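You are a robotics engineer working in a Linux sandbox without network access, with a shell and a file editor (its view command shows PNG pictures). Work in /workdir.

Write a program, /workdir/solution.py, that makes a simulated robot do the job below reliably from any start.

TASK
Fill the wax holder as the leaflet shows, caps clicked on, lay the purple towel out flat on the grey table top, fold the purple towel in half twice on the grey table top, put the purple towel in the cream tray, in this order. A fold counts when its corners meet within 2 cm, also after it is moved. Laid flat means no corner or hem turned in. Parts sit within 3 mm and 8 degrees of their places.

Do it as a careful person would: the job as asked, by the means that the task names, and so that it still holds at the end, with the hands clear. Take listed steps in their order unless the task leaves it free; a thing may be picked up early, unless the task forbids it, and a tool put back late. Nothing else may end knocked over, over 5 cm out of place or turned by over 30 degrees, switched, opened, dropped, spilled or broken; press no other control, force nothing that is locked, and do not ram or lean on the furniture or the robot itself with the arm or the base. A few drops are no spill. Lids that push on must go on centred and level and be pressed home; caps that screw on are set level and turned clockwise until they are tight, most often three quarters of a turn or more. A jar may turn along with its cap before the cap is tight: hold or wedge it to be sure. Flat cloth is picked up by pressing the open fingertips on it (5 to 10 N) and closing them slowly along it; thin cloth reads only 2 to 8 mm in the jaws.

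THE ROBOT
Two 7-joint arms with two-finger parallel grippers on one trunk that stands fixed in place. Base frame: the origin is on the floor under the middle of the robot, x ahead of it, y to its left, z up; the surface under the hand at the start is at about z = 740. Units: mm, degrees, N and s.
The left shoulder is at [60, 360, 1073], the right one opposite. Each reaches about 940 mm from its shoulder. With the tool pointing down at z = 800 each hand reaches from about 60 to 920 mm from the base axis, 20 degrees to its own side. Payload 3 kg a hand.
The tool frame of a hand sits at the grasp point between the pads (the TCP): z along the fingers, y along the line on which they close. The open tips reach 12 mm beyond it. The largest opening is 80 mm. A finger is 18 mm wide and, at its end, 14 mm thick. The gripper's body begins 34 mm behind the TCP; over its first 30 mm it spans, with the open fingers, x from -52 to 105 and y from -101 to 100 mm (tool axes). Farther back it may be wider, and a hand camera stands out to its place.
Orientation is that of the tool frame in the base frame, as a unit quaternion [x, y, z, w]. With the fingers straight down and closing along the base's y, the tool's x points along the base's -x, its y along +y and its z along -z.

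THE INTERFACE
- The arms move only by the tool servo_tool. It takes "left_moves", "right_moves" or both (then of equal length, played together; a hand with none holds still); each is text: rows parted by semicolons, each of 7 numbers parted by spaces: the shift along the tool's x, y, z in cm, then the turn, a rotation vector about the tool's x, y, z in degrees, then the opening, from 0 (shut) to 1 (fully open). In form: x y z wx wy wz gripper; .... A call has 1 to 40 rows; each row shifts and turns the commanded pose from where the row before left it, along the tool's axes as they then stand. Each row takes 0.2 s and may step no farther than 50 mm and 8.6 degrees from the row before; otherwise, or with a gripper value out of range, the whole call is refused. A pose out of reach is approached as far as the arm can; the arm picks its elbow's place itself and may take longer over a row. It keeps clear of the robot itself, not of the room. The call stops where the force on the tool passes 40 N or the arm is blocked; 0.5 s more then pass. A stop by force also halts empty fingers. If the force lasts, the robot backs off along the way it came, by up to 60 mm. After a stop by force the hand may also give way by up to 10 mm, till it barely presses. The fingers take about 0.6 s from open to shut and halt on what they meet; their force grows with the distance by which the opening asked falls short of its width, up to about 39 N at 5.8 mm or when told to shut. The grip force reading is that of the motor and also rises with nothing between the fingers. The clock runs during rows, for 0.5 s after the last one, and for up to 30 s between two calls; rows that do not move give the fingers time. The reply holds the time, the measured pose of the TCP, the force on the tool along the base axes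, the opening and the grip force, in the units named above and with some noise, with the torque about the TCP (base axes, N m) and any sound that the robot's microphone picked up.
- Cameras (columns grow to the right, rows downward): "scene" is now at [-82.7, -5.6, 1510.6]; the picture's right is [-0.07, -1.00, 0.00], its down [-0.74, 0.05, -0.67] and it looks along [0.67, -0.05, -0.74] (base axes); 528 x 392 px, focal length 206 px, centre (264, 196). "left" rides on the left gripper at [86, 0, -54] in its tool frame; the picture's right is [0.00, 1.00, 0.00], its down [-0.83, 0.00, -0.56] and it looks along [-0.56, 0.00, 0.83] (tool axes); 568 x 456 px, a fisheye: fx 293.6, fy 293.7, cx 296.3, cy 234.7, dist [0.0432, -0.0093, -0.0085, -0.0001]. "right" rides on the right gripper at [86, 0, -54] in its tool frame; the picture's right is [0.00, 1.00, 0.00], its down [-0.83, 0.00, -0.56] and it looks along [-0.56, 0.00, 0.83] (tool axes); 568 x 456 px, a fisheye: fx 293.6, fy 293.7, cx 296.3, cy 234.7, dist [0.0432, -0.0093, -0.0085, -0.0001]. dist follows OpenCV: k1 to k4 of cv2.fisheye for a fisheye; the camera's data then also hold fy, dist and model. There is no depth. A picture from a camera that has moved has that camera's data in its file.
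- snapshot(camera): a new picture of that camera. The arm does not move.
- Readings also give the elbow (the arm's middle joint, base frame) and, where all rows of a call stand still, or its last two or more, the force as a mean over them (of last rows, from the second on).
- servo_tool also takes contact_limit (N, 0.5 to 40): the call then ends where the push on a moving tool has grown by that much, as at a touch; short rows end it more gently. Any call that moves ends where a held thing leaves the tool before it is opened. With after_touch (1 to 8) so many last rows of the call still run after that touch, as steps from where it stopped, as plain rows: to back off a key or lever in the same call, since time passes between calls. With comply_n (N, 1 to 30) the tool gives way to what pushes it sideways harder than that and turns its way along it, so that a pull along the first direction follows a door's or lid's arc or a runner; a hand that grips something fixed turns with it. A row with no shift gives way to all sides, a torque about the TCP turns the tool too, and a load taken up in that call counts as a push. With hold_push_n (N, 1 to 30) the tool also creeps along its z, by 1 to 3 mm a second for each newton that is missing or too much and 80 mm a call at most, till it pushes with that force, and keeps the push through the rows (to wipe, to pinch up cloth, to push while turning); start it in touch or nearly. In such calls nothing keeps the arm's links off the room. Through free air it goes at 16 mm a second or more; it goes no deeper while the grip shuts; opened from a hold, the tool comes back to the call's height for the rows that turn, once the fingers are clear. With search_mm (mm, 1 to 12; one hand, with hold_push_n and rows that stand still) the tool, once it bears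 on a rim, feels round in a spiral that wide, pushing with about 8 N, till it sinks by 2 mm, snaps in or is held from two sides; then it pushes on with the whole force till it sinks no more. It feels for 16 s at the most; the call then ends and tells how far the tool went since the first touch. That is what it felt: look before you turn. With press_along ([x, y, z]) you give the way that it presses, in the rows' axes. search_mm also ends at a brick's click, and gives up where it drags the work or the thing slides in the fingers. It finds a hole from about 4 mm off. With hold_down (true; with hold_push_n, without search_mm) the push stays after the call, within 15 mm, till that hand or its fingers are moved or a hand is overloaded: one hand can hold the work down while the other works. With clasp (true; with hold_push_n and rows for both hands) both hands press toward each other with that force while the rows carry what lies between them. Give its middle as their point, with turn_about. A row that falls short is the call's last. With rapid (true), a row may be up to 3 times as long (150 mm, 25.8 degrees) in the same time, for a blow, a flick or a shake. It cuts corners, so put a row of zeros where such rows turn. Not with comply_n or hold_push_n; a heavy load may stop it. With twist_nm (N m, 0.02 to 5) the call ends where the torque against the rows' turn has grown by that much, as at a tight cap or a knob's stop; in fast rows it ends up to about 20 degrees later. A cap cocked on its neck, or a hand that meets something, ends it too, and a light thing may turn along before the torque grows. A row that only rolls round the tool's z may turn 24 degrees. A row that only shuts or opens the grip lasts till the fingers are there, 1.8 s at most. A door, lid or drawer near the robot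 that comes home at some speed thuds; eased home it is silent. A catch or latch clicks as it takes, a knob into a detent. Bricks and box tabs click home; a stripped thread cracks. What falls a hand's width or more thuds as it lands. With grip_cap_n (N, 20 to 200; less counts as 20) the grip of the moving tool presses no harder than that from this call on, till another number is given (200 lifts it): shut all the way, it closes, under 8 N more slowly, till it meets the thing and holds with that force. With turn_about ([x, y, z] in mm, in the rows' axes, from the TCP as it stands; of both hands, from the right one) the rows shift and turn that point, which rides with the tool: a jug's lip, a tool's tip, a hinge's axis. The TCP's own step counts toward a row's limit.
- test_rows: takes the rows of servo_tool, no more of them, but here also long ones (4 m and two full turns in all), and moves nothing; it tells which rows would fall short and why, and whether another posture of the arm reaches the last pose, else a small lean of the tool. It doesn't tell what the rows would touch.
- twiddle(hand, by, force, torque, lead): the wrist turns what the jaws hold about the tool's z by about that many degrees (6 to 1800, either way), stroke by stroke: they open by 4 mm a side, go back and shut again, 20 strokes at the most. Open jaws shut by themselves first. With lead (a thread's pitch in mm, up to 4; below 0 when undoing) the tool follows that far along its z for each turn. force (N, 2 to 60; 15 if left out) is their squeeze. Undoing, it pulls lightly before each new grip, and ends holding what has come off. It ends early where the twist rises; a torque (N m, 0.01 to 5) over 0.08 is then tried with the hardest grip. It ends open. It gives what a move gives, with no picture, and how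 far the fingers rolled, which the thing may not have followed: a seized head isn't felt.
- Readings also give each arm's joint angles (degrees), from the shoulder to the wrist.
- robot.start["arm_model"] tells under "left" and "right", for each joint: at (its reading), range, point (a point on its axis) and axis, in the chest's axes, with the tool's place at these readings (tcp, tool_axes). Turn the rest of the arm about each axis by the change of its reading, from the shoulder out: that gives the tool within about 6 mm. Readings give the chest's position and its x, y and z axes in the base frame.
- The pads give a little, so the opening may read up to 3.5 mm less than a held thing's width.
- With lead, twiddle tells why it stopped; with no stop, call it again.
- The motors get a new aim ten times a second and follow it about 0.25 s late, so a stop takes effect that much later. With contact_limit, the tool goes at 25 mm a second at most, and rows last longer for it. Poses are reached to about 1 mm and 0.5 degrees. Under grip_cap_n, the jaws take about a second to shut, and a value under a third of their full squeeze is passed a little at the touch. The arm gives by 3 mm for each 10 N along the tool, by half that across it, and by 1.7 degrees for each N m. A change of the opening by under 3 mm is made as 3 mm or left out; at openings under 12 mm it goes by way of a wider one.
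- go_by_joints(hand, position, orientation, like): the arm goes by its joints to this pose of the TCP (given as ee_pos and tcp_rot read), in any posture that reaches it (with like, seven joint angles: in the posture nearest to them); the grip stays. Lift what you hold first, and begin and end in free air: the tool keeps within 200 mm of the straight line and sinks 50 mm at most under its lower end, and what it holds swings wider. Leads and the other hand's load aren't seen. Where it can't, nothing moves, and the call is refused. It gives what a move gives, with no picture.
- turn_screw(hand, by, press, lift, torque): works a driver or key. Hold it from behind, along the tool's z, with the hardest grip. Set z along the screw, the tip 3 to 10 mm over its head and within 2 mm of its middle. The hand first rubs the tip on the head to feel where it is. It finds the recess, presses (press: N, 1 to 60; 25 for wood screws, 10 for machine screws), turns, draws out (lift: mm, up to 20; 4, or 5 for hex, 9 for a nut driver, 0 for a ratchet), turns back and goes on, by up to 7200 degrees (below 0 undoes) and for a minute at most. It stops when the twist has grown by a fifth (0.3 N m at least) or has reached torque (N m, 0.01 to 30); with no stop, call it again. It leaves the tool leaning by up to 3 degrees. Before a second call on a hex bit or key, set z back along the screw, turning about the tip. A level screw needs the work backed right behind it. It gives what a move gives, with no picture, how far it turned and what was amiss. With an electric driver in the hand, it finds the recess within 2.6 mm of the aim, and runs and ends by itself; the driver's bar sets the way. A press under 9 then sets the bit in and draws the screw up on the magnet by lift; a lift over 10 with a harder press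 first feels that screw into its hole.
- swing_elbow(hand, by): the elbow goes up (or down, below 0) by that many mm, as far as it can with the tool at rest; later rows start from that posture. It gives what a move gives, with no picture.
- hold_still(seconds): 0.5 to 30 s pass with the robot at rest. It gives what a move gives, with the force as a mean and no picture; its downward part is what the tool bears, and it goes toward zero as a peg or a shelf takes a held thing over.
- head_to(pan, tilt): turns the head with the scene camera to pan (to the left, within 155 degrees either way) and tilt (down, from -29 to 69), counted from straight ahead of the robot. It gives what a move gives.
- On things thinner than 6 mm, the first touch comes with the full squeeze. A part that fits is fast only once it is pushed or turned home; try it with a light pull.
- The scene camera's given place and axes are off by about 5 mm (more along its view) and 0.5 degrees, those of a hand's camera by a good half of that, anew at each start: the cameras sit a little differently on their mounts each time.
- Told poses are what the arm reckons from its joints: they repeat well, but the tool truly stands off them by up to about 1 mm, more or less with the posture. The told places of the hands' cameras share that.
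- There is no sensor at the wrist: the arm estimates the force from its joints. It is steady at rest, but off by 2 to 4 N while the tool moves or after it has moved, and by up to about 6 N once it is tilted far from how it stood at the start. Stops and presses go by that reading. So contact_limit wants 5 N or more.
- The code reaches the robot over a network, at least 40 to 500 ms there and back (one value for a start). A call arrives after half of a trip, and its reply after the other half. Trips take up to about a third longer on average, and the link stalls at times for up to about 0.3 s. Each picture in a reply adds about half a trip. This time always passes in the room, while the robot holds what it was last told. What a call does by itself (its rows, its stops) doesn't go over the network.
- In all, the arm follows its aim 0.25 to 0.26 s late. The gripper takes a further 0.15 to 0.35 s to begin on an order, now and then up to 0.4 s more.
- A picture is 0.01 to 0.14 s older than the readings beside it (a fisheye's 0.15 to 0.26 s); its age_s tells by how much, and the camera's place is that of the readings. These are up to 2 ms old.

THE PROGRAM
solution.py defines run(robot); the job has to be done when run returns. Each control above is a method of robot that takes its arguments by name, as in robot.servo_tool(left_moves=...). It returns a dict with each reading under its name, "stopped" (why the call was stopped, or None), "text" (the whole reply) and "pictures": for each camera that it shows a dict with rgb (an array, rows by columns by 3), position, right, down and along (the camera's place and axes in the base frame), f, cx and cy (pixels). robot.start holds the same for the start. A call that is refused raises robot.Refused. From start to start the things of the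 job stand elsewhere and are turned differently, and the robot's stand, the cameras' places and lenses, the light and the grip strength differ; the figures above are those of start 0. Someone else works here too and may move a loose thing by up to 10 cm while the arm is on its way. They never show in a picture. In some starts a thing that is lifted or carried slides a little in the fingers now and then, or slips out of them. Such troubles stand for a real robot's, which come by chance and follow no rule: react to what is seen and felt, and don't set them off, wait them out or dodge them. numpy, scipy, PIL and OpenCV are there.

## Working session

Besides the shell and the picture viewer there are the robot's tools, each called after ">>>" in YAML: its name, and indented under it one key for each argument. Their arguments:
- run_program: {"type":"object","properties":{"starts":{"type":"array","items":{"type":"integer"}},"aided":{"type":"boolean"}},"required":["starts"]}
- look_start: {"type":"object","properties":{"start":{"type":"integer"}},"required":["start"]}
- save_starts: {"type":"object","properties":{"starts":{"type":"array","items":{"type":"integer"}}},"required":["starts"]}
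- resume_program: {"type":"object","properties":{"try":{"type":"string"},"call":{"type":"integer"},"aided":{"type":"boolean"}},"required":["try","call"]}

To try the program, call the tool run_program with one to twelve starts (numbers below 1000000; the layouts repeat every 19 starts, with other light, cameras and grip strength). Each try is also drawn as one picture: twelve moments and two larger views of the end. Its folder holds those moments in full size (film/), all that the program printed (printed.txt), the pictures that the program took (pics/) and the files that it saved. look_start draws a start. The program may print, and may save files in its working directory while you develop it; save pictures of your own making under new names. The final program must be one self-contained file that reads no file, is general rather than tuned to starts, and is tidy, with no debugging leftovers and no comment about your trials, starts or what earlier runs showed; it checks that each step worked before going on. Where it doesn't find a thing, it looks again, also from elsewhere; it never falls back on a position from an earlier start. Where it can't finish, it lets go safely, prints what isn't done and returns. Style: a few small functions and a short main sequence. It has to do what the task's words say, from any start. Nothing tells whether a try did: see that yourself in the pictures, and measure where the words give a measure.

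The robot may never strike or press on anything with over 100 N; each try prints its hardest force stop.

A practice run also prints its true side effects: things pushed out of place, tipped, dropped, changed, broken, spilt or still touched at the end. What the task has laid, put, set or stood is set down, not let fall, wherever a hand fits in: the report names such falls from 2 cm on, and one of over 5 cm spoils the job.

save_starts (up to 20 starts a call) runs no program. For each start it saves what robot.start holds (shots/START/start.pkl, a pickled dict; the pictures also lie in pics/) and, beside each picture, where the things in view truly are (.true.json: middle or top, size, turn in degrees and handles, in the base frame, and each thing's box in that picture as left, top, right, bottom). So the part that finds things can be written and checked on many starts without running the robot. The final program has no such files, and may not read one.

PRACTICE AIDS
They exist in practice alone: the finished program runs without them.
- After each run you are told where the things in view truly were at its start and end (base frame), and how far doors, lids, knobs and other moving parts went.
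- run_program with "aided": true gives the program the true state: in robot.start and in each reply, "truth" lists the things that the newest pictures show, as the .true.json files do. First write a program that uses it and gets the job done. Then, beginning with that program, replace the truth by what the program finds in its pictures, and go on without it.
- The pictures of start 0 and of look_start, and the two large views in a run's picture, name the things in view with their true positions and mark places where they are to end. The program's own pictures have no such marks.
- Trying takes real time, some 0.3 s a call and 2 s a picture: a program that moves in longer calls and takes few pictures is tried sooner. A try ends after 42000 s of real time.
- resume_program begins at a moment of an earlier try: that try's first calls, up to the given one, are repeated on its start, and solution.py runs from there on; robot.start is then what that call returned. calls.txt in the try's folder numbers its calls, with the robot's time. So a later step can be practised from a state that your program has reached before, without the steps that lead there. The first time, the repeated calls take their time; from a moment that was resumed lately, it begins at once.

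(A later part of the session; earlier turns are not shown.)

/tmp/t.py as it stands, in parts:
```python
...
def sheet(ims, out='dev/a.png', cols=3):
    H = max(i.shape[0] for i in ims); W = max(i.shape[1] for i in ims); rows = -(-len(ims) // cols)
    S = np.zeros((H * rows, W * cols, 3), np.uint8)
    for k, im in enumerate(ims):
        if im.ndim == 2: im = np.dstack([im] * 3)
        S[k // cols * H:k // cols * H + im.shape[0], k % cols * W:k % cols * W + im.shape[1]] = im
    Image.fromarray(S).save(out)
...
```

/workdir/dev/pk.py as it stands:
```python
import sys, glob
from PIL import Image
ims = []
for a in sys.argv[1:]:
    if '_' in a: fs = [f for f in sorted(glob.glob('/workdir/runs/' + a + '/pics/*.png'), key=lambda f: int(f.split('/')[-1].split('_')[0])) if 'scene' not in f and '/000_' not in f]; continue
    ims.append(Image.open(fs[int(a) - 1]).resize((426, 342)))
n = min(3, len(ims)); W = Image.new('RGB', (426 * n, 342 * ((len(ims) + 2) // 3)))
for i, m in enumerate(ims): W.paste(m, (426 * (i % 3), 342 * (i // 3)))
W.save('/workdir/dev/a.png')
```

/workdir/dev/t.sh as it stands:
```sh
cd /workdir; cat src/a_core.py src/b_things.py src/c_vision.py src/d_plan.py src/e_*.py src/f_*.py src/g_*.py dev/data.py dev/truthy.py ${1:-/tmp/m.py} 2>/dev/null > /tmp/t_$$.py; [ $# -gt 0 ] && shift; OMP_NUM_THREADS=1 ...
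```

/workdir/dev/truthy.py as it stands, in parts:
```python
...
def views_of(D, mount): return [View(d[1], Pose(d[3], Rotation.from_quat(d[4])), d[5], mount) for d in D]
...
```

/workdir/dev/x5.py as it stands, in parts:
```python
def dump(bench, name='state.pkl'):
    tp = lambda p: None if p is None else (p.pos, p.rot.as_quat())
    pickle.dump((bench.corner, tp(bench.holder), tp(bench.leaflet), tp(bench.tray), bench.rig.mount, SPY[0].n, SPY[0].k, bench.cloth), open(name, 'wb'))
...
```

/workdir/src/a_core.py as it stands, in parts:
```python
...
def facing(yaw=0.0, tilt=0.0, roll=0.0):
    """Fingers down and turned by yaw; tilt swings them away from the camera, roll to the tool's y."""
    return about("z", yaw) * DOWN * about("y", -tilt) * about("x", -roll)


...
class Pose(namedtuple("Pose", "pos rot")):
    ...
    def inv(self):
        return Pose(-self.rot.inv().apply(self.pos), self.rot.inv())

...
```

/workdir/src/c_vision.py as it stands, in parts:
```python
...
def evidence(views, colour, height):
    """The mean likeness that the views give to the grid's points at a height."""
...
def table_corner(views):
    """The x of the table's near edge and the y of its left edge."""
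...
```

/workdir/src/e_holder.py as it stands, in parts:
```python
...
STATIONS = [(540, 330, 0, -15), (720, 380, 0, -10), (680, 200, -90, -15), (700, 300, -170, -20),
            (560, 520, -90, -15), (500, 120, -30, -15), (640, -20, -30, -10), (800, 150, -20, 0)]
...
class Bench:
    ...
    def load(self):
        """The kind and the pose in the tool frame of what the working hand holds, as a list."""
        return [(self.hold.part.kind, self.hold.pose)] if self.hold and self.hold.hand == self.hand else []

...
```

>>> run_program:
  starts: [350,351,352,353,355,358,359,360]
  aided: true

```text
start 350: the program ran to its end; ended at 1271 s after 889 calls; force stops 0; side effects: none; picture: runs/110_start350/film.png
truly, at the start (base frame, mm): wooden holder middle [625.0, 268.0, 757.0], turned 163.0 degrees; yellow wax cartridge middle [762.0, 199.0, 800.0], turned 17.0 degrees; pink wax cartridge middle [770.0, 124.0, 800.0], turned 64.0 degrees; green oil bottle middle [787.0, 475.0, 788.0], turned -71.0 degrees; blue talc shaker middle [633.0, 405.0, 780.0], turned 47.0 degrees; cartridge cap middle [747.0, 306.0, 753.0], turned 80.0 degrees; cartridge cap middle [918.0, 272.0, 753.0], turned 3.0 degrees; talc cap middle [586.0, 77.0, 748.0], turned 122.0 degrees; purple towel middle [681.0, -72.0, 769.0], its own corners [[637.0, -151.0, 743.0], [716.0, -71.0, 743.0], [747.0, 61.0, 754.0], [556.0, -68.0, 744.0]], 25% lying open; grey table top top [860.0, -50.0, 740.0], turned -90.0 degrees; cream tray inside top [665.0, -385.0, 744.0], turned -90.0 degrees; cream tray middle [665.0, -385.0, 754.0], turned -90.0 degrees
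truly, at the end (base frame, mm): wooden holder middle [625.0, 268.0, 757.0], turned 163.0 degrees; yellow wax cartridge middle [651.0, 227.0, 806.0], turned -17.0 degrees; pink wax cartridge middle [582.0, 247.0, 806.0], turned 163.0 degrees; green oil bottle middle [667.0, 281.0, 794.0], turned -135.0 degrees; blue talc shaker middle [599.0, 304.0, 786.0], turned 16.0 degrees; cartridge cap middle [582.0, 247.0, 859.0], turned 163.0 degrees; cartridge cap middle [651.0, 227.0, 859.0], turned 163.0 degrees; talc cap middle [599.0, 304.0, 825.0], turned 93.0 degrees; purple towel middle [772.0, -82.0, 754.0], its own corners [[810.0, -166.0, 743.0], [803.0, -26.0, 743.0], [549.0, -80.0, 751.0], [723.0, -86.0, 743.0]], 37% lying open; grey table top top [860.0, -50.0, 740.0], turned -90.0 degrees; cream tray inside top [665.0, -385.0, 744.0], turned -90.0 degrees; cream tray middle [665.0, -385.0, 754.0], turned -90.0 degrees
== fill_holder ok call 231 t408
== lay_flat ok call 329 t593
F1 w[2.8, 3.0] | l L381 seen[4,1] end[-36,-43] moved[3,0] err[-3,-15] | r L378 seen[5,0] end[-33,17] moved[4,2] err[-3,-11]
== spin ok call 368 t672
 is_folded False [209,153,209,169] 0.274
F2 w[6.4, 7.6] pre far[12,-3] near[15,-4] | L257 seen[6,5] mid[4,-2] end[-33,-26] moved[-1,0] | ib,it,ot [[5,-2],[41,-16],[5,-4]] max 44
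looking again: the fold's corners don't meet
looking again: the towel's corner can't be taken
looking again: the towel's corner can't be taken
looking again: the towel's corner can't be taken
looking again: the towel's corner can't be taken
looking again: the towel's corner can't be taken
looking again: the towel's corner can't be taken
looking again: the towel's corner can't be taken
looking again: the towel's corner can't be taken
looking again: the towel's corner can't be taken
looking again: the towel's corner can't be taken
looking again: the towel's corner can't be taken
looking again: the towel's corner can't be taken
looking again: the towel's corner can't be taken
looking again: the towel's corner can't be taken
looking again: the towel's corner can't be taken
looking again: the towel's corner can't be taken
looking again: the towel's corner can't be taken
looking again: the towel's corner can't be taken
looking again: the towel's corner can't be taken
the towel does not lie flat; not done: lay out and fold the towel and put it in the tray
END own [[810,-166,743],[803,-26,743],[549,-80,751],[723,-86,743]] gaps [140,275,260,118,100,174]

start 351: the program ran to its end; ended at 1123 s after 529 calls; force stops 0; side effects: none; picture: runs/110_start351/film.png
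truly, at the start (base frame, mm): wooden holder middle [532.0, 317.0, 757.0], turned -85.0 degrees; yellow wax cartridge middle [759.0, 289.0, 800.0], turned 142.0 degrees; pink wax cartridge middle [768.0, 413.0, 800.0], turned 97.0 degrees; green oil bottle middle [670.0, 381.0, 788.0], turned -42.0 degrees; blue talc shaker middle [837.0, 435.0, 780.0], turned 13.0 degrees; cartridge cap middle [742.0, 218.0, 753.0], turned 90.0 degrees; cartridge cap middle [592.0, 473.0, 753.0], turned 45.0 degrees; talc cap middle [677.0, 279.0, 748.0], turned 131.0 degrees; purple towel middle [645.0, -55.0, 768.0], its own corners [[603.0, -133.0, 743.0], [667.0, -35.0, 744.0], [689.0, 87.0, 756.0], [513.0, -77.0, 743.0]], 25% lying open; grey table top top [810.0, 0.0, 740.0], turned -90.0 degrees; cream tray inside top [615.0, -335.0, 744.0], turned -90.0 degrees; cream tray middle [615.0, -335.0, 754.0], turned -90.0 degrees
truly, at the end (base frame, mm): wooden holder middle [533.0, 317.0, 757.0], turned -85.0 degrees; yellow wax cartridge middle [563.0, 356.0, 806.0], turned 94.0 degrees; pink wax cartridge middle [569.0, 284.0, 806.0], turned 94.0 degrees; green oil bottle middle [504.0, 350.0, 794.0], turned -25.0 degrees; blue talc shaker middle [511.0, 279.0, 786.0], turned 51.0 degrees; cartridge cap middle [563.0, 356.0, 859.0], turned 94.0 degrees; cartridge cap middle [569.0, 284.0, 859.0], turned 94.0 degrees; talc cap middle [511.0, 279.0, 825.0], turned -29.0 degrees; purple towel middle [645.0, -378.0, 757.0], its own corners [[745.0, -439.0, 747.0], [744.0, -436.0, 778.0], [740.0, -447.0, 753.0], [744.0, -442.0, 752.0]], 25% lying open; grey table top top [810.0, 0.0, 740.0], turned -90.0 degrees; cream tray inside top [615.0, -335.0, 744.0], turned -90.0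 degrees; cream tray middle [615.0, -335.0, 754.0], turned -90.0 degrees
looking again: the cartridge cap is not where it was
== fill_holder ok call 237 t472
== lay_flat ok call 406 t838
F1 w[4.3, 4.5] | l L380 seen[3,1] end[-41,-43] moved[-1,-2] err[-5,-15] | r L381 seen[1,0] end[-39,17] moved[-2,2] err[-4,-13]
== spin ok call 445 t925
F2 w[4.5, 12.4] pre far[13,-4] near[15,-5] | L260 seen[12,5] mid[10,-4] end[-19,-26] moved[0,1] | ib,it,ot [[11,-2],[24,-9],[9,-7]] max 25
 turn_t ib,it,ot [[10,-2],[21,-8],[5,-5]] max 22 z3,8,26 [-346,-104][-176,102]
 square ib,it,ot [[7,-4],[7,-11],[1,-6]] max 13 z0,7,36 [-267,-120][-120,102]
 gather at call 493
 put_in ib,it,ot [[5,0],[14,-5],[-1,3]] max 17 z5,5,28 [-54,-109][105,109]
 square ib,it,ot [[6,0],[16,-3],[-1,0]] max 17 z5,6,25 [-66,-77][100,138]
 square ib,it,ot [[3,-1],[8,-5],[-3,-1]] max 12 z5,6,31 [-36,-85][113,135]
done
END own [[745,-439,747],[744,-436,778],[740,-447,753],[744,-442,752]] gaps [3,9,12,3,6,6]

start 352: the program ran to its end; ended at 111 s after 57 calls; force stops 0; side effects: none; picture: runs/110_start352/film.png
truly, at the start (base frame, mm): wooden holder middle [466.0, 228.0, 757.0], turned -91.0 degrees; yellow wax cartridge middle [664.0, 169.0, 800.0], turned 115.0 degrees; pink wax cartridge middle [787.0, -27.0, 800.0], turned 60.0 degrees; green oil bottle middle [708.0, 306.0, 788.0], turned 12.0 degrees; blue talc shaker middle [788.0, 180.0, 780.0], turned 107.0 degrees; cartridge cap middle [775.0, 341.0, 753.0], turned 7.0 degrees; cartridge cap middle [634.0, 371.0, 753.0], turned -155.0 degrees; talc cap middle [796.0, 106.0, 748.0], turned 49.0 degrees; purple towel middle [630.0, -112.0, 767.0], its own corners [[560.0, -167.0, 743.0], [664.0, -111.0, 743.0], [730.0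, 3.0, 754.0], [501.0, -79.0, 743.0]], 25% lying open; grey table top top [760.0, -100.0, 740.0], turned -90.0 degrees; cream tray inside top [565.0, -435.0, 744.0], turned -90.0 degrees; cream tray middle [565.0, -435.0, 754.0], turned -90.0 degrees
truly, at the end (base frame, mm): wooden holder middle [466.0, 228.0, 757.0], turned -91.0 degrees; yellow wax cartridge middle [664.0, 169.0, 800.0], turned 115.0 degrees; pink wax cartridge middle [787.0, -27.0, 800.0], turned 60.0 degrees; green oil bottle middle [708.0, 306.0, 788.0], turned 12.0 degrees; blue talc shaker middle [788.0, 180.0, 780.0], turned 107.0 degrees; cartridge cap middle [775.0, 341.0, 753.0], turned 7.0 degrees; cartridge cap middle [634.0, 371.0, 753.0], turned -155.0 degrees; talc cap middle [796.0, 106.0, 748.0], turned 49.0 degrees; purple towel middle [630.0, -112.0, 767.0], its own corners [[560.0, -167.0, 743.0], [664.0, -111.0, 743.0], [730.0, 3.0, 754.0], [501.0, -79.0, 743.0]], 25% lying open; grey table top top [760.0, -100.0, 740.0], turned -90.0 degrees; cream tray inside top [565.0, -435.0, 744.0], turned -90.0 degrees; cream tray middle [565.0, -435.0, 754.0], turned -90.0 degrees
the holder can't be found; not done: fill the wax holder; lay out and fold the towel and put it in the tray
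END own [[560,-167,743],[664,-111,743],[730,3,754],[501,-79,743]] gaps [118,240,132,106,166,243]

start 353: the program ran to its end; ended at 1796 s after 841 calls; force stops 0; side effects: none; picture: runs/110_start353/film.png
truly, at the start (base frame, mm): wooden holder middle [577.0, 380.0, 757.0], turned 74.0 degrees; yellow wax cartridge middle [858.0, 294.0, 800.0], turned -14.0 degrees; pink wax cartridge middle [631.0, 234.0, 800.0], turned 77.0 degrees; green oil bottle middle [624.0, 552.0, 788.0], turned 77.0 degrees; blue talc shaker middle [530.0, 541.0, 780.0], turned -76.0 degrees; cartridge cap middle [865.0, 204.0, 753.0], turned 161.0 degrees; cartridge cap middle [693.0, 381.0, 753.0], turned 105.0 degrees; talc cap middle [780.0, 394.0, 748.0], turned -166.0 degrees; purple towel middle [600.0, 13.0, 767.0], its own corners [[545.0, -63.0, 743.0], [637.0, 16.0, 742.0], [686.0, 140.0, 756.0], [466.0, 31.0, 745.0]], 27% lying open; grey table top top [810.0, 50.0, 740.0], turned -90.0 degrees; cream tray inside top [615.0, -285.0, 744.0], turned -90.0 degrees; cream tray middle [615.0, -285.0, 754.0], turned -90.0 degrees
truly, at the end (base frame, mm): wooden holder middle [578.0, 380.0, 757.0], turned 74.0 degrees; yellow wax cartridge middle [538.0, 354.0, 806.0], turned -106.0 degrees; pink wax cartridge middle [558.0, 423.0, 806.0], turned 74.0 degrees; green oil bottle middle [594.0, 338.0, 794.0], turned 26.0 degrees; blue talc shaker middle [614.0, 407.0, 786.0], turned 131.0 degrees; cartridge cap middle [558.0, 423.0, 859.0], turned 74.0 degrees; cartridge cap middle [538.0, 354.0, 859.0], turned 73.0 degrees; talc cap middle [614.0, 407.0, 825.0], turned 161.0 degrees; purple towel middle [653.0, -327.0, 757.0], its own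 corners [[749.0, -387.0, 765.0], [746.0, -392.0, 747.0], [749.0, -390.0, 752.0], [748.0, -399.0, 754.0]], 25% lying open; grey table top top [810.0, 50.0, 740.0], turned -90.0 degrees; cream tray inside top [619.0, -286.0, 744.0], turned -91.0 degrees; cream tray middle [619.0, -286.0, 754.0], turned -91.0 degrees
looking again: the talc shaker is not where it was
== fill_holder ok call 268 t548
== lay_flat ok call 353 t727
F1 w[4.1, 4.8] | l L379 seen[3,0] end[-41,-43] moved[-1,-2] err[4,-16] | r L380 seen[2,-1] end[-38,17] moved[-4,0] err[-6,-12]
looking again: the folded towel did not turn
looking again: the towel's corner can't be taken
== lay_flat ok call 716 t1510
F1 w[3.1, 2.7] | l L396 seen[3,0] end[-27,-43] moved[1,-2] err[-3,-16] | r L398 seen[-1,-2] end[-27,16] moved[-5,1] err[-10,-13]
== spin ok call 757 t1600
F2 w[5.1, 11.2] pre far[12,-10] near[14,-7] | L256 seen[6,5] mid[4,-8] end[-33,-25] moved[0,0] | ib,it,ot [[4,-8],[20,-10],[2,0]] max 22
 turn_t ib,it,ot [[5,-8],[19,-8],[0,-1]] max 21 z3,4,21 [-344,-106][-173,105]
 square ib,it,ot [[1,-9],[8,-11],[-4,-1]] max 16 z5,4,29 [-269,-117][-121,102]
 gather at call 805
 put_in ib,it,ot [[-1,3],[10,4],[-5,13]] max 17 z5,8,19 [-58,-111][99,105]
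 square ib,it,ot [[-1,3],[11,4],[-5,4]] max 16 z4,7,17 [-58,-65][102,145]
 square ib,it,ot [[-2,3],[7,2],[-5,3]] max 12 z5,7,18 [-37,-72][113,143]
done
END own [[749,-387,765],[746,-392,747],[749,-390,752],[748,-399,754]] gaps [6,3,4,12,7,9]

start 355: the program ran to its end; ended at 741 s after 421 calls; force stops 0; side effects: none; picture: runs/110_start355/film.png
truly, at the start (base frame, mm): wooden holder middle [492.0, 270.0, 757.0], turned -67.0 degrees; yellow wax cartridge middle [788.0, 397.0, 800.0], turned 38.0 degrees; pink wax cartridge middle [626.0, 200.0, 800.0], turned -89.0 degrees; green oil bottle middle [683.0, 386.0, 788.0], turned 30.0 degrees; blue talc shaker middle [759.0, 37.0, 780.0], turned -96.0 degrees; cartridge cap middle [618.0, 69.0, 753.0], turned 160.0 degrees; cartridge cap middle [684.0, 127.0, 753.0], turned -116.0 degrees; talc cap middle [700.0, 275.0, 748.0], turned 158.0 degrees; purple towel middle [587.0, -129.0, 770.0], its own corners [[518.0, -179.0, 743.0], [623.0, -124.0, 744.0], [696.0, -17.0, 757.0], [454.0, -90.0, 744.0]], 26% lying open; grey table top top [760.0, -100.0, 740.0], turned -90.0 degrees; cream tray inside top [565.0, -435.0, 744.0], turned -90.0 degrees; cream tray middle [565.0, -435.0, 754.0], turned -90.0 degrees
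truly, at the end (base frame, mm): wooden holder middle [492.0, 271.0, 757.0], turned -67.0 degrees; yellow wax cartridge middle [509.0, 316.0, 806.0], turned -67.0 degrees; pink wax cartridge middle [537.0, 250.0, 806.0], turned -66.0 degrees; green oil bottle middle [455.0, 293.0, 794.0], turned 100.0 degrees; blue talc shaker middle [482.0, 228.0, 786.0], turned 32.0 degrees; cartridge cap middle [537.0, 250.0, 859.0], turned 113.0 degrees; cartridge cap middle [509.0, 316.0, 859.0], turned -67.0 degrees; talc cap middle [482.0, 228.0, 825.0], turned -103.0 degrees; purple towel middle [633.0, -58.0, 752.0], its own corners [[701.0, 38.0, 743.0], [688.0, 37.0, 772.0], [713.0, 36.0, 752.0], [704.0, 38.0, 748.0]], 28% lying open; grey table top top [760.0, -100.0, 740.0], turned -90.0 degrees; cream tray inside top [565.0, -435.0, 744.0], turned -90.0 degrees; cream tray middle [565.0, -435.0, 754.0], turned -90.0 degrees
== fill_holder ok call 232 t390
== lay_flat ok call 334 t577
F1 w[4.7, 4.7] | l L380 seen[3,1] end[-40,-42] moved[-8,-1] err[1,-12] | r L381 seen[2,0] end[-36,17] moved[-2,2] err[-3,-11]
== spin ok call 373 t654
F2 w[5.0, 7.2] pre far[10,-2] near[12,1] | L258 seen[7,5] mid[3,-4] end[-30,-28] moved[1,1] | ib,it,ot [[3,0],[12,-1],[-13,-2]] max 25
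the tray can't be found; not done: lay out and fold the towel and put it in the tray
END own [[701,38,743],[688,37,772],[713,36,752],[704,38,748]] gaps [13,12,25,3,16,9]

start 358: the program ran to its end; ended at 823 s after 446 calls; force stops 0; side effects: none; picture: runs/110_start358/film.png
truly, at the start (base frame, mm): wooden holder middle [491.0, 331.0, 757.0], turned -71.0 degrees; yellow wax cartridge middle [765.0, -27.0, 800.0], turned -46.0 degrees; pink wax cartridge middle [678.0, 119.0, 800.0], turned 151.0 degrees; green oil bottle middle [637.0, 177.0, 788.0], turned -101.0 degrees; blue talc shaker middle [662.0, 259.0, 780.0], turned 113.0 degrees; cartridge cap middle [716.0, 429.0, 753.0], turned -41.0 degrees; cartridge cap middle [477.0, -1.0, 753.0], turned -114.0 degrees; talc cap middle [708.0, 345.0, 748.0], turned -82.0 degrees; purple towel middle [600.0, -143.0, 770.0], its own corners [[540.0, -206.0, 743.0], [637.0, -144.0, 744.0], [697.0, -21.0, 756.0], [467.0, -140.0, 745.0]], 26% lying open; grey table top top [760.0, -100.0, 740.0], turned -90.0 degrees; cream tray inside top [565.0, -435.0, 744.0], turned -90.0 degrees; cream tray middle [565.0, -435.0, 754.0], turned -90.0 degrees; waxing leaflet middle [939.0, 70.0, 873.0], turned -99.0 degrees
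truly, at the end (base frame, mm): wooden holder middle [492.0, 332.0, 757.0], turned -70.0 degrees; yellow wax cartridge middle [511.0, 376.0, 806.0], turned -71.0 degrees; pink wax cartridge middle [535.0, 309.0, 806.0], turned 109.0 degrees; green oil bottle middle [455.0, 357.0, 794.0], turned -11.0 degrees; blue talc shaker middle [480.0, 289.0, 786.0], turned -87.0 degrees; cartridge cap middle [511.0, 376.0, 859.0], turned -71.0 degrees; cartridge cap middle [535.0, 309.0, 859.0], turned 109.0 degrees; talc cap middle [480.0, 289.0, 825.0], turned -72.0 degrees; purple towel middle [601.0, -474.0, 758.0], its own corners [[682.0, -539.0, 747.0], [697.0, -532.0, 771.0], [692.0, -547.0, 751.0], [694.0, -540.0, 748.0]], 24% lying open; grey table top top [760.0, -100.0, 740.0], turned -90.0 degrees; cream tray inside top [565.0, -435.0, 744.0], turned -90.0 degrees; cream tray middle [565.0, -435.0, 754.0], turned -90.0 degrees
== fill_holder ok call 232 t406
== lay_flat ok call 323 t581
F1 w[4.2, 4.3] | l L381 seen[1,-1] end[-42,-44] moved[3,-2] err[-1,-14] | r L380 seen[2,-1] end[-38,16] moved[-3,0] err[-5,-11]
== spin ok call 362 t656
F2 w[6.7, 12.9] pre far[12,-5] near[13,-2] | L257 seen[8,3] mid[4,-4] end[-29,-28] moved[0,-1] | ib,it,ot [[5,0],[21,-11],[4,-6]] max 24
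 turn_t ib,it,ot [[5,0],[21,-9],[2,-5]] max 23 z6,5,25 [-347,-103][-181,105]
 square ib,it,ot [[5,0],[10,-11],[-1,-4]] max 15 z9,6,31 [-269,-115][-120,105]
 gather at call 410
 put_in ib,it,ot [[1,12],[12,10],[-6,16]] max 19 z2,4,22 [-59,-108][105,104]
 square ib,it,ot [[1,12],[13,10],[-5,15]] max 19 z0,4,21 [-55,-67][107,143]
 square ib,it,ot [[1,12],[8,10],[-7,15]] max 17 z1,4,24 [-37,-74][114,141]
done
END own [[682,-539,747],[697,-532,771],[692,-547,751],[694,-540,748]] gaps [17,13,16,12,9,7]

start 359: the program ran to its end; ended at 945 s after 543 calls; force stops 1, the hardest at 40 N; side effects: none; picture: runs/110_start359/film.png
truly, at the start (base frame, mm): wooden holder middle [391.0, 394.0, 757.0], turned -79.0 degrees; yellow wax cartridge middle [566.0, 429.0, 800.0], turned 37.0 degrees; pink wax cartridge middle [734.0, 271.0, 800.0], turned 18.0 degrees; green oil bottle middle [482.0, 533.0, 788.0], turned 157.0 degrees; blue talc shaker middle [638.0, 353.0, 780.0], turned -110.0 degrees; cartridge cap middle [445.0, 213.0, 753.0], turned 32.0 degrees; cartridge cap middle [586.0, 519.0, 753.0], turned 112.0 degrees; talc cap middle [606.0, 244.0, 748.0], turned 23.0 degrees; purple towel middle [434.0, 56.0, 768.0], its own corners [[367.0, 1.0, 743.0], [471.0, 55.0, 743.0], [543.0, 165.0, 755.0], [302.0, 89.0, 743.0]], 26% lying open; grey table top top [660.0, 50.0, 740.0], turned -90.0 degrees; cream tray inside top [465.0, -285.0, 744.0], turned -90.0 degrees; waxing leaflet middle [890.0, 148.0, 873.0], turned -95.0 degrees; cream tray middle [465.0, -285.0, 754.0], turned -90.0 degrees
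truly, at the end (base frame, mm): wooden holder middle [335.0, 420.0, 757.0], turned -96.0 degrees; yellow wax cartridge middle [372.0, 453.0, 806.0], turned -96.0 degrees; pink wax cartridge middle [364.0, 381.0, 806.0], turned -96.0 degrees; green oil bottle middle [313.0, 457.0, 794.0], turned 142.0 degrees; blue talc shaker middle [306.0, 386.0, 786.0], turned -47.0 degrees; cartridge cap middle [364.0, 381.0, 859.0], turned 84.0 degrees; cartridge cap middle [372.0, 453.0, 859.0], turned -96.0 degrees; talc cap middle [306.0, 386.0, 825.0], turned 20.0 degrees; purple towel middle [497.0, -327.0, 759.0], its own corners [[582.0, -392.0, 748.0], [596.0, -389.0, 774.0], [587.0, -397.0, 747.0], [588.0, -392.0, 754.0]], 24% lying open; grey table top top [660.0, 50.0, 740.0], turned -90.0 degrees; cream tray inside top [465.0, -285.0, 744.0], turned -90.0 degrees; cream tray middle [465.0, -285.0, 754.0], turned -90.0 degrees
looking again: the part slipped out
SLID cartridge cap [-3.5,-0.0,4.1] [0.0,0.0,0.0]
== fill_holder ok call 311 t536
== lay_flat ok call 420 t701
F1 w[4.6, 4.8] | l L378 seen[3,0] end[-42,-43] moved[-5,0] err[0,-15] | r L380 seen[2,-1] end[-36,17] moved[-2,3] err[-2,-14]
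== spin ok call 459 t777
F2 w[7.0, 7.4] pre far[14,-1] near[16,2] | L266 seen[14,4] mid[12,-1] end[-9,-27] moved[1,1] | ib,it,ot [[11,0],[29,-4],[7,-2]] max 29
 turn_t ib,it,ot [[13,0],[25,-4],[2,-3]] max 25 z6,7,28 [-347,-105][-174,105]
 square ib,it,ot [[3,-3],[8,-7],[-4,-4]] max 12 z6,7,38 [-267,-119][-120,102]
 gather at call 507
 put_in ib,it,ot [[3,7],[17,6],[-5,16]] max 24 z5,3,25 [-57,-108][104,107]
 square ib,it,ot [[3,7],[17,6],[-5,15]] max 24 z5,3,25 [-59,-72][105,142]
 square ib,it,ot [[0,6],[5,5],[-3,14]] max 14 z7,0,27 [-35,-79][112,140]
done
END own [[582,-392,748],[596,-389,774],[587,-397,747],[588,-392,754]] gaps [14,7,12,6,9,5]

start 360: the program ran to its end; ended at 1398 s after 788 calls; force stops 0; side effects: none; picture: runs/110_start360/film.png
truly, at the start (base frame, mm): wooden holder middle [529.0, 262.0, 757.0], turned -86.0 degrees; yellow wax cartridge middle [725.0, 294.0, 800.0], turned 51.0 degrees; pink wax cartridge middle [637.0, 276.0, 800.0], turned 171.0 degrees; green oil bottle middle [719.0, 203.0, 788.0], turned -92.0 degrees; blue talc shaker middle [617.0, 386.0, 780.0], turned 29.0 degrees; cartridge cap middle [560.0, 499.0, 753.0], turned 79.0 degrees; cartridge cap middle [807.0, 379.0, 753.0], turned 153.0 degrees; talc cap middle [819.0, 246.0, 748.0], turned 23.0 degrees; purple towel middle [665.0, -8.0, 770.0], its own corners [[600.0, -74.0, 743.0], [696.0, -10.0, 743.0], [758.0, 114.0, 756.0], [535.0, 12.0, 747.0]], 26% lying open; grey table top top [810.0, 0.0, 740.0], turned -90.0 degrees; cream tray inside top [615.0, -335.0, 744.0], turned -90.0 degrees; cream tray middle [615.0, -335.0, 754.0], turned -90.0 degrees
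truly, at the end (base frame, mm): wooden holder middle [530.0, 261.0, 757.0], turned -86.0 degrees; yellow wax cartridge middle [560.0, 299.0, 806.0], turned 93.0 degrees; pink wax cartridge middle [565.0, 227.0, 806.0], turned 94.0 degrees; green oil bottle middle [501.0, 294.0, 794.0], turned -25.0 degrees; blue talc shaker middle [507.0, 223.0, 786.0], turned 133.0 degrees; cartridge cap middle [560.0, 299.0, 859.0], turned 93.0 degrees; cartridge cap middle [565.0, 227.0, 859.0], turned 94.0 degrees; talc cap middle [507.0, 223.0, 825.0], turned 26.0 degrees; purple towel middle [646.0, -379.0, 757.0], its own corners [[737.0, -447.0, 750.0], [735.0, -447.0, 756.0], [747.0, -441.0, 770.0], [746.0, -443.0, 747.0]], 24% lying open; grey table top top [810.0, 0.0, 740.0], turned -90.0 degrees; cream tray inside top [615.0, -335.0, 744.0], turned -90.0 degrees; cream tray middle [615.0, -335.0, 754.0], turned -90.0 degrees
looking again: the cartridge cap is not where it was
== fill_holder ok call 267 t457
== lay_flat ok call 350 t606
F1 w[4.1, 4.3] | l L380 seen[1,1] end[-42,-44] moved[-8,-2] err[-1,-13] | r L380 seen[4,-1] end[-35,17] moved[-4,1] err[-2,-12]
looking again: the folded towel did not turn
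== lay_flat ok call 665 t1150
F1 w[3.9, 2.8] | l L397 seen[3,-2] end[-27,-45] moved[-2,-1] err[-9,-17] | r L397 seen[1,0] end[-24,17] moved[-4,2] err[-7,-13]
== spin ok call 704 t1223
F2 w[6.4, 6.4] pre far[13,-8] near[15,-11] | L251 seen[7,4] mid[10,-11] end[-36,-27] moved[0,0] | ib,it,ot [[11,-11],[13,-11],[-3,2]] max 21
 turn_t ib,it,ot [[12,-11],[15,-12],[-2,1]] max 21 z5,10,14 [-344,-105][-175,103]
 square ib,it,ot [[8,-12],[8,-13],[-3,2]] max 19 z4,10,23 [-270,-112][-120,103]
 gather at call 752
 put_in ib,it,ot [[9,-8],[13,-9],[0,5]] max 19 z4,9,13 [-59,-112][97,102]
 square ib,it,ot [[8,-7],[12,-7],[-2,0]] max 16 z4,9,12 [-58,-66][100,136]
 square ib,it,ot [[4,-9],[4,-11],[-2,1]] max 13 z3,9,23 [-34,-75][113,136]
done
END own [[737,-447,750],[735,-447,756],[747,-441,770],[746,-443,747]] gaps [2,12,13,10,12,2]
```

```bash
cd /workdir; grep "# \(search\|fit\|calib\)" runs/110_start352/log.txt | cut -c1-150 | head -30; ls runs/110_start355/d*.pkl | tail -1; n=$(ls runs/110_start355/d*.pkl | wc -l); python3 dev/pk.py 110_start352 1 5 6 110_start355 $((n-5)) $((n-4)) $((n-1))
```

```text
   # search 2.0s leaflet [964.5,2.8,740.0] y5 t0 sc 0.50
   # search 6.5s holder [1134.7,47.5,740.0] y-48 t0 sc 0.33
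   # search 0.6s leaflet [958.1,5.1,740.0] y5 t0 sc 0.54
   # search 2.0s holder [1209.2,-217.5,740.0] y138 t0 sc 0.18
   # search 0.5s leaflet [958.7,5.0,740.0] y5 t0 sc 0.54
   # search 1.7s holder [1109.4,60.4,740.0] y163 t0 sc 0.17
runs/110_start355/d087.pkl
```

View /workdir/dev/a.png

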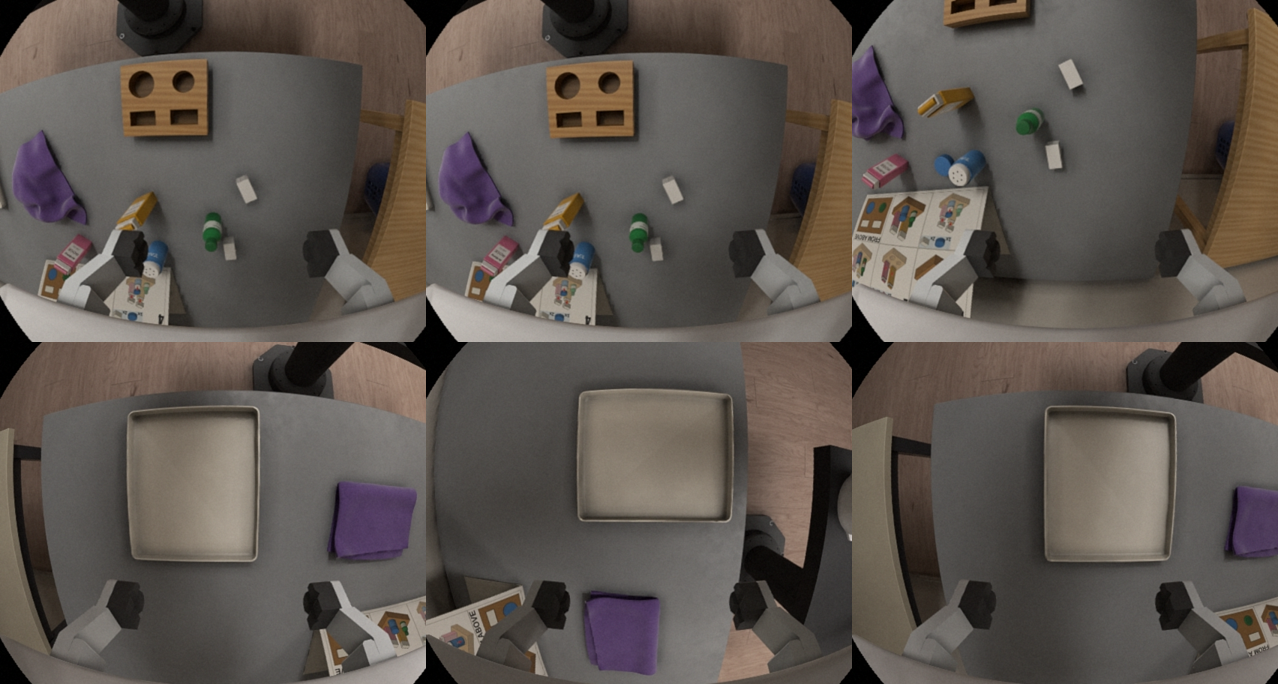

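```bash
cd /workdir; cat src/c_vision.py
```

```text
# ---------------------------------------------------------------- seeing

# Middle of the hue, its tolerance and the least saturation.
HUES = {"yellow": (42, 13, 0.62), "wood": (30, 14, 0.33), "pink": (344, 20, 0.25),
        "green": (132, 35, 0.25), "blue": (210, 20, 0.25), "purple": (268, 26, 0.18)}
LIT_FROM_ABOVE = ("white", "dark")
CELL = 4.0
GRID = np.stack(np.meshgrid(np.arange(140, 1200, CELL), np.arange(-700, 800, CELL), indexing="ij"), -1)
LEVELS = (8, 22, 40, 62, 88)
ON_TABLE = np.array([30, 30, 0, 0, 0, 30])
MOUNT_SLACK = np.array([3, 3, 6, 0.3, 0.3, 0.3])


def sample(image, pixels):
    flat = pixels.reshape(-1, pixels.shape[-2], 2).astype(np.float32)
    values = cv2.remap(image, flat, None, cv2.INTER_LINEAR, borderMode=cv2.BORDER_REPLICATE)
    return values.reshape(pixels.shape[:-1] + image.shape[2:])


def light_of(rgb):
    """The colour cast of a picture and the brightness of what is grey in it."""
    pixels, cast = rgb[::3, ::3][rgb[::3, ::3].max(2) > 45], 1
    hues = pixels / pixels.mean(1, keepdims=True)
    for tolerance in (0.24, 0.18, 0.14):
        spread = np.ptp(hues / cast, axis=1)
        grey = spread < max(tolerance, np.percentile(spread, 20))
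        cast = np.median(hues[grey], axis=0)
    return cast, np.median(pixels[grey])


class View:
    """A picture from a hand's camera; mount is the correction of the camera's told place."""

    def __init__(self, picture, tool, opening, mount):
        self.lens, self.tool, self.mount, self.maps = picture, tool, mount, {}
        axes = np.array([picture["right"], picture["down"], picture["along"]], float)
        self.told = Pose(np.array(picture["position"], float), Rotation.from_matrix(axes.T))
        self.hand = [block(low - [1, 1, 0], high + 1) for low, high in [BODY[0], *fingers(opening + 2)]]
        rgb = picture["rgb"].astype(np.float32)
        soft = cv2.GaussianBlur(rgb, (0, 0), 0.9)
        cast, self.level = light_of(soft)
        self.rgb, self.soft = rgb / cast, soft / cast

    def camera(self, change=np.zeros(6)):
        return self.told * nudge(self.mount + change)

    def project(self, points, change=np.zeros(6)):
        local = self.camera(change).inv().apply(points)
        radius = np.hypot(local[..., 0], local[..., 1]) + 1e-9
        angle = np.arctan2(radius, local[..., 2]).clip(max=1.3)
        scale = angle * np.polyval([*self.lens["dist"][::-1], 1], angle ** 2) / radius
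        focal, centre = [self.lens["f"], self.lens["fy"]], [self.lens["cx"], self.lens["cy"]]
        return local[..., :2] * scale[..., None] * focal + centre

    def sees(self, points, things=()):
        """Whether each point is in the picture and hidden neither by the hand nor by the things."""
        pixels, eye = self.project(points), self.camera().pos
        seen = ((pixels > 5) & (pixels < np.array(self.rgb.shape[1::-1]) - 6)).all(1)
        seen &= np.linalg.norm(pixels - [self.lens["cx"], self.lens["cy"]], axis=1) < 1.03 * self.lens["f"]
        for solids, pose in [(self.hand, self.tool)] + [(kind.solids, pose) for kind, pose in things]:
            into = pose.inv()
            for solid in solids:
                seen[seen] = ~solid.blocks(into.apply(eye), into.apply(points[seen]))
        return seen

    def likeness(self, colour):
        """How much each pixel has of a colour: about 0 on the table and 1 on a thing of that colour."""
        if colour not in self.maps:
            low, high = self.soft.min(2), self.soft.max(2)
            if colour in ("dark", "shaded"):
                value = -np.log(high + 8) / 0.45
            elif colour == "rim":
                value = cv2.morphologyEx(np.log(high + 8), cv2.MORPH_TOPHAT, np.ones((7, 7))) / 0.2 - 0.2
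            elif colour == "grey":
                value = (high - low < 0.1 * high + 2) & (abs(np.log((high + 1) / self.level) + 0.1) < 0.5)
            elif colour == "white":
                around = cv2.medianBlur(high.clip(0, 255).astype(np.uint8), 131)
                value = (np.log((low + 8) / (np.minimum(around, self.level) + 8)) / 0.45).clip(0)
            else:
                middle, tolerance, least = HUES[colour]
                hue = cv2.cvtColor(self.soft, cv2.COLOR_RGB2HSV)[..., 0]
                value = (2.5 * (1 - abs(wrap(hue - middle)) / tolerance)).clip(0, 1)
                value *= (((high - low) / (high + 4) - least) / 0.2 + 0.5).clip(0, 1)
            self.maps[colour] = value.astype(np.float32)
        return self.maps[colour]

    def level_plane(self, grid, height):
        """Where a grid's points at a height above the table are in the picture, and which are seen."""
        key = (*grid[0, 0], height)
        if key not in self.maps:
            points = np.dstack([grid, np.full(grid.shape[:2], TABLE + height)])
            seen = self.sees(points[1::3, 1::3].reshape(-1, 3)).reshape(points[1::3, 1::3].shape[:2])
            seen = cv2.resize(seen.astype(np.uint8), grid.shape[1::-1], interpolation=cv2.INTER_NEAREST)
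            self.maps[key] = self.project(points), seen
        return self.maps[key]


def evidence(views, colour, height):
    """The mean likeness that the views give to the grid's points at a height."""
    total, count = 0, 0
    for view in views:
        pixels, seen = view.level_plane(GRID, height)
        total, count = total + seen * sample(view.likeness(colour), pixels).clip(max=1.4), count + seen
    return (total / np.maximum(count, 1.5)).astype(np.float32)


def outline_in(view, solid, pose, things):
    """The marks on a solid's outline that a view shows, and the outward direction at each in the picture."""
    eye = pose.inv().apply(view.camera().pos)
    shown = solid.normals @ eye > solid.offsets
    if solid.colour in LIT_FROM_ABOVE:
        shown &= pose.rot.apply(solid.normals)[:, 2] > 0.3
    if solid.colour == "rim":
        shown &= solid.normals[:, 2] < -0.9
    first, second = shown[solid.faces].T
    chosen = np.flatnonzero(first != second)
    chosen = chosen[view.sees(pose.apply(solid.marks[chosen]), things)]
    marks, faces = solid.marks[chosen], solid.faces[chosen]
    one, other = solid.normals[faces[:, 0]], solid.normals[faces[:, 1]]
    run = np.cross(one, other) * np.where(first[chosen], 1, -1)[:, None]
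    along = view.project(pose.apply(marks + run)) - view.project(pose.apply(marks))
    return marks, along[:, ::-1] * [-1, 1] / np.linalg.norm(along, axis=1)[:, None]


def find_edges(view, colour, pixels, outward, reach):
    """Look along the outward directions for where a colour ends: how far off, and how plainly."""
    steps = np.arange(-reach - 2.5, reach + 2.6, 0.5)
    line = pixels[:, None] + steps[:, None] * outward[:, None]
    likeness = sample(view.likeness(colour), line)
    drop = (likeness[:, 1:-9] - likeness[:, 9:-1] + likeness[:, 3:-7] - likeness[:, 7:-3]) / 1.7
    drop = abs(drop) if colour == "shaded" else likeness[:, 5:-5] / 2 if colour == "rim" else drop
    best = (drop * (1 - 0.4 * (steps[5:-5] / reach) ** 2)).argmax(1)
    index = np.arange(len(best))
    window = sample(view.rgb, line)[index[:, None], best[:, None] + np.arange(11)]
    inside, outside = window[:, :2].mean(1, keepdims=True), window[:, -2:].mean(1, keepdims=True)
    share = ((window - outside) * (inside - outside)).sum(2) / (((inside - outside) ** 2).sum(2) + 1e-6)
    off = steps[best + 5] + (share.sum(1) / 2 - 2.75).clip(-2, 2) * (colour != "rim")
    return off, (drop[index, best] / 0.4 - 0.25).clip(0, 1)


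def matches(views, kind, pose, things, reach):
    """For each view and solid: its marks, their outward directions, the edges found and their weights."""
    found = []
    for view, solid in product(views, [solid for solid in kind.solids if solid.colour]):
        marks, outward = outline_in(view, solid, pose, [(kind, pose), *things])
        if len(marks):
            pixels = view.project(pose.apply(marks))
            off, weight = find_edges(view, solid.colour, pixels, outward, reach)
            found.append((view, marks, outward, pixels + off[:, None] * outward, weight))
    return found


def misses(found, pose, change=np.zeros(6)):
    return np.concatenate([((view.project(pose.apply(marks), change) - edges) * outward).sum(1)
                           for view, marks, outward, edges, _ in found])


Fit = namedtuple("Fit", "pose score seen")


def fit(views, kind, pose, things=(), slack=ON_TABLE, frame=None, reaches=(12, 8, 4, 2), calibrate=False):
    """Draw a thing's pose to the edges in the views, within the slack along and about a frame's axes.

    The score is the share of its visible outline that meets an edge; seen counts the marks on that outline.
    """
    frame = frame or Pose(pose.apply(kind.middle), about("z", 0))
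    slack = np.r_[slack, MOUNT_SLACK * calibrate]
    free, state, local = np.flatnonzero(slack), np.zeros(12), frame.inv() * pose

    def moved(by):
        return frame * nudge(by[:6]) * local

    for reach in reaches:
        found = matches(views, kind, moved(state), things, reach)
        if not found:
            return Fit(pose, 0.0, 0)
        plain = np.concatenate([match[-1] for match in found])
        miss = misses(found, moved(state), state[6:])
        slopes = np.array([misses(found, moved(state + step), (state + step)[6:]) - miss
                           for step in 0.1 * np.eye(12)[free]]).T / 0.1
        step, firmness = np.zeros(len(free)), 1 / slack[free] ** 2
        for spread in reach * np.array([1, 0.5, 0.25, 0.25]):
            weight = plain / (1 + ((miss + slopes @ step) / spread) ** 2) / max(spread, 1.5) ** 2
            step = -np.linalg.solve(slopes.T * weight @ slopes + np.diag(firmness),
                                    slopes.T * weight @ miss + firmness * state[free])
        state[free] += step
    if calibrate:
        views[0].mount += state[6:]
    return Fit(moved(state), np.mean(plain * np.exp(-((miss + slopes @ step) / 1.6) ** 2)), len(plain))


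def largest_patch(mask, grid):
    """The outline of the largest patch in a mask, as points of the mask's grid."""
    opened = cv2.morphologyEx(mask.astype(np.uint8), cv2.MORPH_OPEN, np.ones((3, 3)))
    outlines = cv2.findContours(opened, cv2.RETR_EXTERNAL, cv2.CHAIN_APPROX_NONE)[0]
    cells = max(outlines, key=cv2.contourArea, default=np.zeros((1, 1, 2), int))[:, 0]
    return grid[cells[:, 1], cells[:, 0]]


def table_corner(views):
    """The x of the table's near edge and the y of its left edge."""
    def first_step(grey):
        steps = [grey[i:i + 20].mean() / 2 + grey[i:i + 4].mean() - grey[i - 4:i].mean() for i in range(4, 130)]
        return 4 + int(np.argmax(steps))

    grey = evidence(views, "grey", 0)
    row = first_step(grey[:, abs(GRID[0, :, 1] - 200) < 250].mean(1))
    return GRID[row, -1 - first_step(grey[row + 10:row + 80, ::-1].mean(0))] + [-CELL / 2, CELL / 2]


def guesses(views, kind, rest, room, count):
    """The likeliest poses of a thing that rests in a given way, where there is room for it."""
    body = kind.solids[0]
    top = rest.apply(body.corners)[:, 2].max() - TABLE
    heights = [h for h in LEVELS if h < top]
    if body.colour in ("white", "rim"):
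        heights = heights[-1:] if top < 50 else heights[:1]
    half = int(np.linalg.norm(rest.apply(kind.skin)[:, :2], axis=1).max() / CELL) + 4
    patch = np.stack(np.mgrid[-half:half + 1, -half:half + 1], -1) * CELL
    layers, upright = [evidence(views, body.colour, h) for h in heights], rest.tilt() < 1
    if not (upright or kind.hollow):  # its label may lie on top
        layers = [np.maximum(layer, 2 * evidence(views, "white", h).clip(max=1) - 1) for layer, h in zip(layers, heights)]
    yaws = np.arange(-90, 90, 4 if half > 25 else 15)
    if kind is LEAFLET or kind.round and upright:
        yaws = np.arange(-20, 21, 2) if kind is LEAFLET else [0]
    scores = np.zeros((len(yaws), *GRID.shape[:2]), np.float32)
    for (i, yaw), (height, layer) in product(enumerate(yaws), zip(heights, layers)):
        points = np.dstack([patch, np.full(patch.shape[:2], TABLE + height)])
        shape = (body.depth((standing(0, 0, yaw, 0) * rest).inv().apply(points)) > 0).astype(np.uint8)
        inner, outer = shape - cv2.erode(shape, np.ones((7, 7))), cv2.dilate(shape, np.ones((7, 7))) - shape
        if kind is LEAFLET:
            inner[half:], outer[half:] = 0, 0
        if body.colour == "rim":
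            inner = cv2.morphologyEx(shape, cv2.MORPH_GRADIENT, np.ones((3, 3)))
            outer += shape - inner
        scores[i] += cv2.filter2D(layer, -1, inner / inner.sum() - outer / outer.sum()) / len(heights)
    best = scores.max(0) * (room > 0.45 * np.ptp(rest.apply(body.corners)[:, :2], axis=0).min())
    peaks = np.argwhere((best == ndimage.maximum_filter(best, 9)) & (best > max(0.08, best.max() / 3)))
    turns = (0, 180) if body.colour == "wood" or not upright else (0,) if len(yaws) != 12 else (0, 30, -30, 90)
    for (i, j), turn in product(sorted(peaks, key=lambda peak: -best[tuple(peak)])[:count], turns):
        yield standing(*GRID[i, j], yaws[scores[:, i, j].argmax()] + turn, 0) * rest


def room_on_table(corner, things):
    """For each cell of the grid, how far it is from the table's edges and from the things."""
    area = (abs(GRID - corner - TABLE_SIZE * [0.5, -0.5]) < TABLE_SIZE / 2 + 10).all(2).astype(np.uint8)
    for kind, pose in things:
        cells = (pose.apply(kind.skin)[:, 1::-1] - GRID[0, 0, ::-1]) / CELL
        cv2.fillConvexPoly(area, cv2.convexHull(np.round(cells).astype(np.int32)), 0)
    return ndimage.distance_transform_edt(area).astype(np.float32) * CELL


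def room_at(room, points):
    return sample(room, (points[..., 1::-1] - GRID[0, 0, ::-1]) / CELL)


def search(views, kind, corner, things=(), count=3, last_seen=None):
    """The best fit of a thing that lies anywhere on the table, clear of the other things."""
    room = room_on_table(corner, things)
    poses = [pose for rest in kind.rests for pose in guesses(views, kind, rest, room, count)] + [last_seen] * bool(last_seen)
    fits = [fit(views, kind, pose, things, reaches=(12, 8, 4)) for pose in poses]
    fits = [found for found in fits if found.seen >= 20 and room_at(room, found.pose.apply([kind.middle])) > 5]
    fits = sorted(fits, key=lambda found: -found.score)[:4]
    fits = [fit(views, kind, found.pose, things, reaches=(6, 3, 2)) for found in fits]
    return max(fits, key=lambda found: found.score, default=Fit(None, 0.0, 0))
```

```bash
cd /workdir; cat > dev/tc.py <<'E'
import glob, os, json
def ld(run,k): return pickle.load(open('%s/d%03d.pkl'%(run,k),'rb'))
sets=[]; trays=[]; seen=set()
for run in sorted(glob.glob('runs/*_start*')):
    fs=sorted(glob.glob(run+'/d*.pkl'))
    if len(fs)<11 or int(run[5:8])<30: continue
    ds=[ld(run,k) for k in range(1,5)]
    if len(ds[0])<7 or not all(d[0]=='left' for d in ds) or not np.allclose(ds[0][3][:2],STATIONS[0][:2],atol=12): continue
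    tb=[t for d in ds for t in d[2] if 'table top' in t['name']]
    st=int(run.split('start')[1])
    if tb and st not in seen:
        seen.add(st); top=[v for k,v in tb[0].items() if k in('top','middle')][0]; sets.append((run,np.array(top[:2])+[-365,690]))
    log=open(run+'/log.txt').read().split('\n'); prev=None
    for i,l in enumerate(log):
        if '# look d' in l and "'right'" in log[i-1] and ',106' in log[i-3]+',' or '# look d' in l and "'right'" in log[i-1] and ',1059' in log[i-3]:
            k=int(l.split('look d')[1]); d=ld(run,k)
            if (Rotation.from_quat(d[4]).inv()*facing(0,-25)).magnitude()<.03 and abs(d[3][1]+380)<5:
                t=[t for t in d[2] if t['name']=='cream tray']
                if t and tb: trays.append((run,k,t[0],np.array([v for kk,v in tb[0].items() if kk in('top','middle')][0][:2])+[-365,690]))
pickle.dump((sets,trays),open('dev/tc.pkl','wb')); print(len(sets),len(trays),trays[0][2])
E
sh dev/t.sh dev/tc.py
cat > dev/tc2.py <<'E'
def ld(run,k): return pickle.load(open('%s/d%03d.pkl'%(run,k),'rb'))
sets,trays=pickle.load(open('dev/tc.pkl','rb')); out=[]; ims=[]
for run,true in sets:
    vs=views_of([ld(run,k) for k in range(1,5)],np.zeros(6)); e=table_corner(vs)-true
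    out.append('%s:%d,%d'%(run.split('start')[1],*e))
    if abs(e).max()>9 or run.endswith(tuple(sys.argv[1:])): ims.append(np.dstack([(evidence(vs,'grey',0)*255).clip(0,255).astype(np.uint8)[::-1,::-1]]*3))
print(' '.join(out)); ims and sheet(ims[:6],cols=3)
E
sh dev/t.sh dev/tc2.py
```

```text
59 89 {'name': 'cream tray', 'centre': [565.0, -385.0, 754.0], 'size': [235.0, 275.0, 28.0], 'yaw': -90.0, 'tilt': 0, 'foot_top_z': [740.0, 768.0]}
100:-11,10 114:-9,10 116:-1,6 118:-11,8 120:-5,10 131:-9,6 133:-9,6 134:-9,4 136:-11,12 137:-11,12 139:-5,10 140:-9,10 141:-9,6 143:-17,8 145:-9,10 147:-11,8 152:-5,6 155:-7,0 157:-7,6 160:-9,10 163:-11,10 165:-9,8 171:-13,6 173:-13,10 176:-7,10 178:-13,10 183:-13,10 189:-15,12 192:-9,10 195:1,10 209:-9,2 211:-17,10 216:-13,10 221:-13,10 229:-13,12 234:-9,10 240:-1,2 242:-11,8 249:-13,10 253:-13,10 257:-13,4 258:-15,14 230:-9,-2 259:-9,6 329:-9,10 338:-13,12 307:-11,8 308:-11,12 309:-7,6 323:-9,6 324:-13,8 350:-9,14 351:-11,8 352:143,12 353:-11,14 355:-9,8 358:-13,8 359:-13,14 360:-15,4
```

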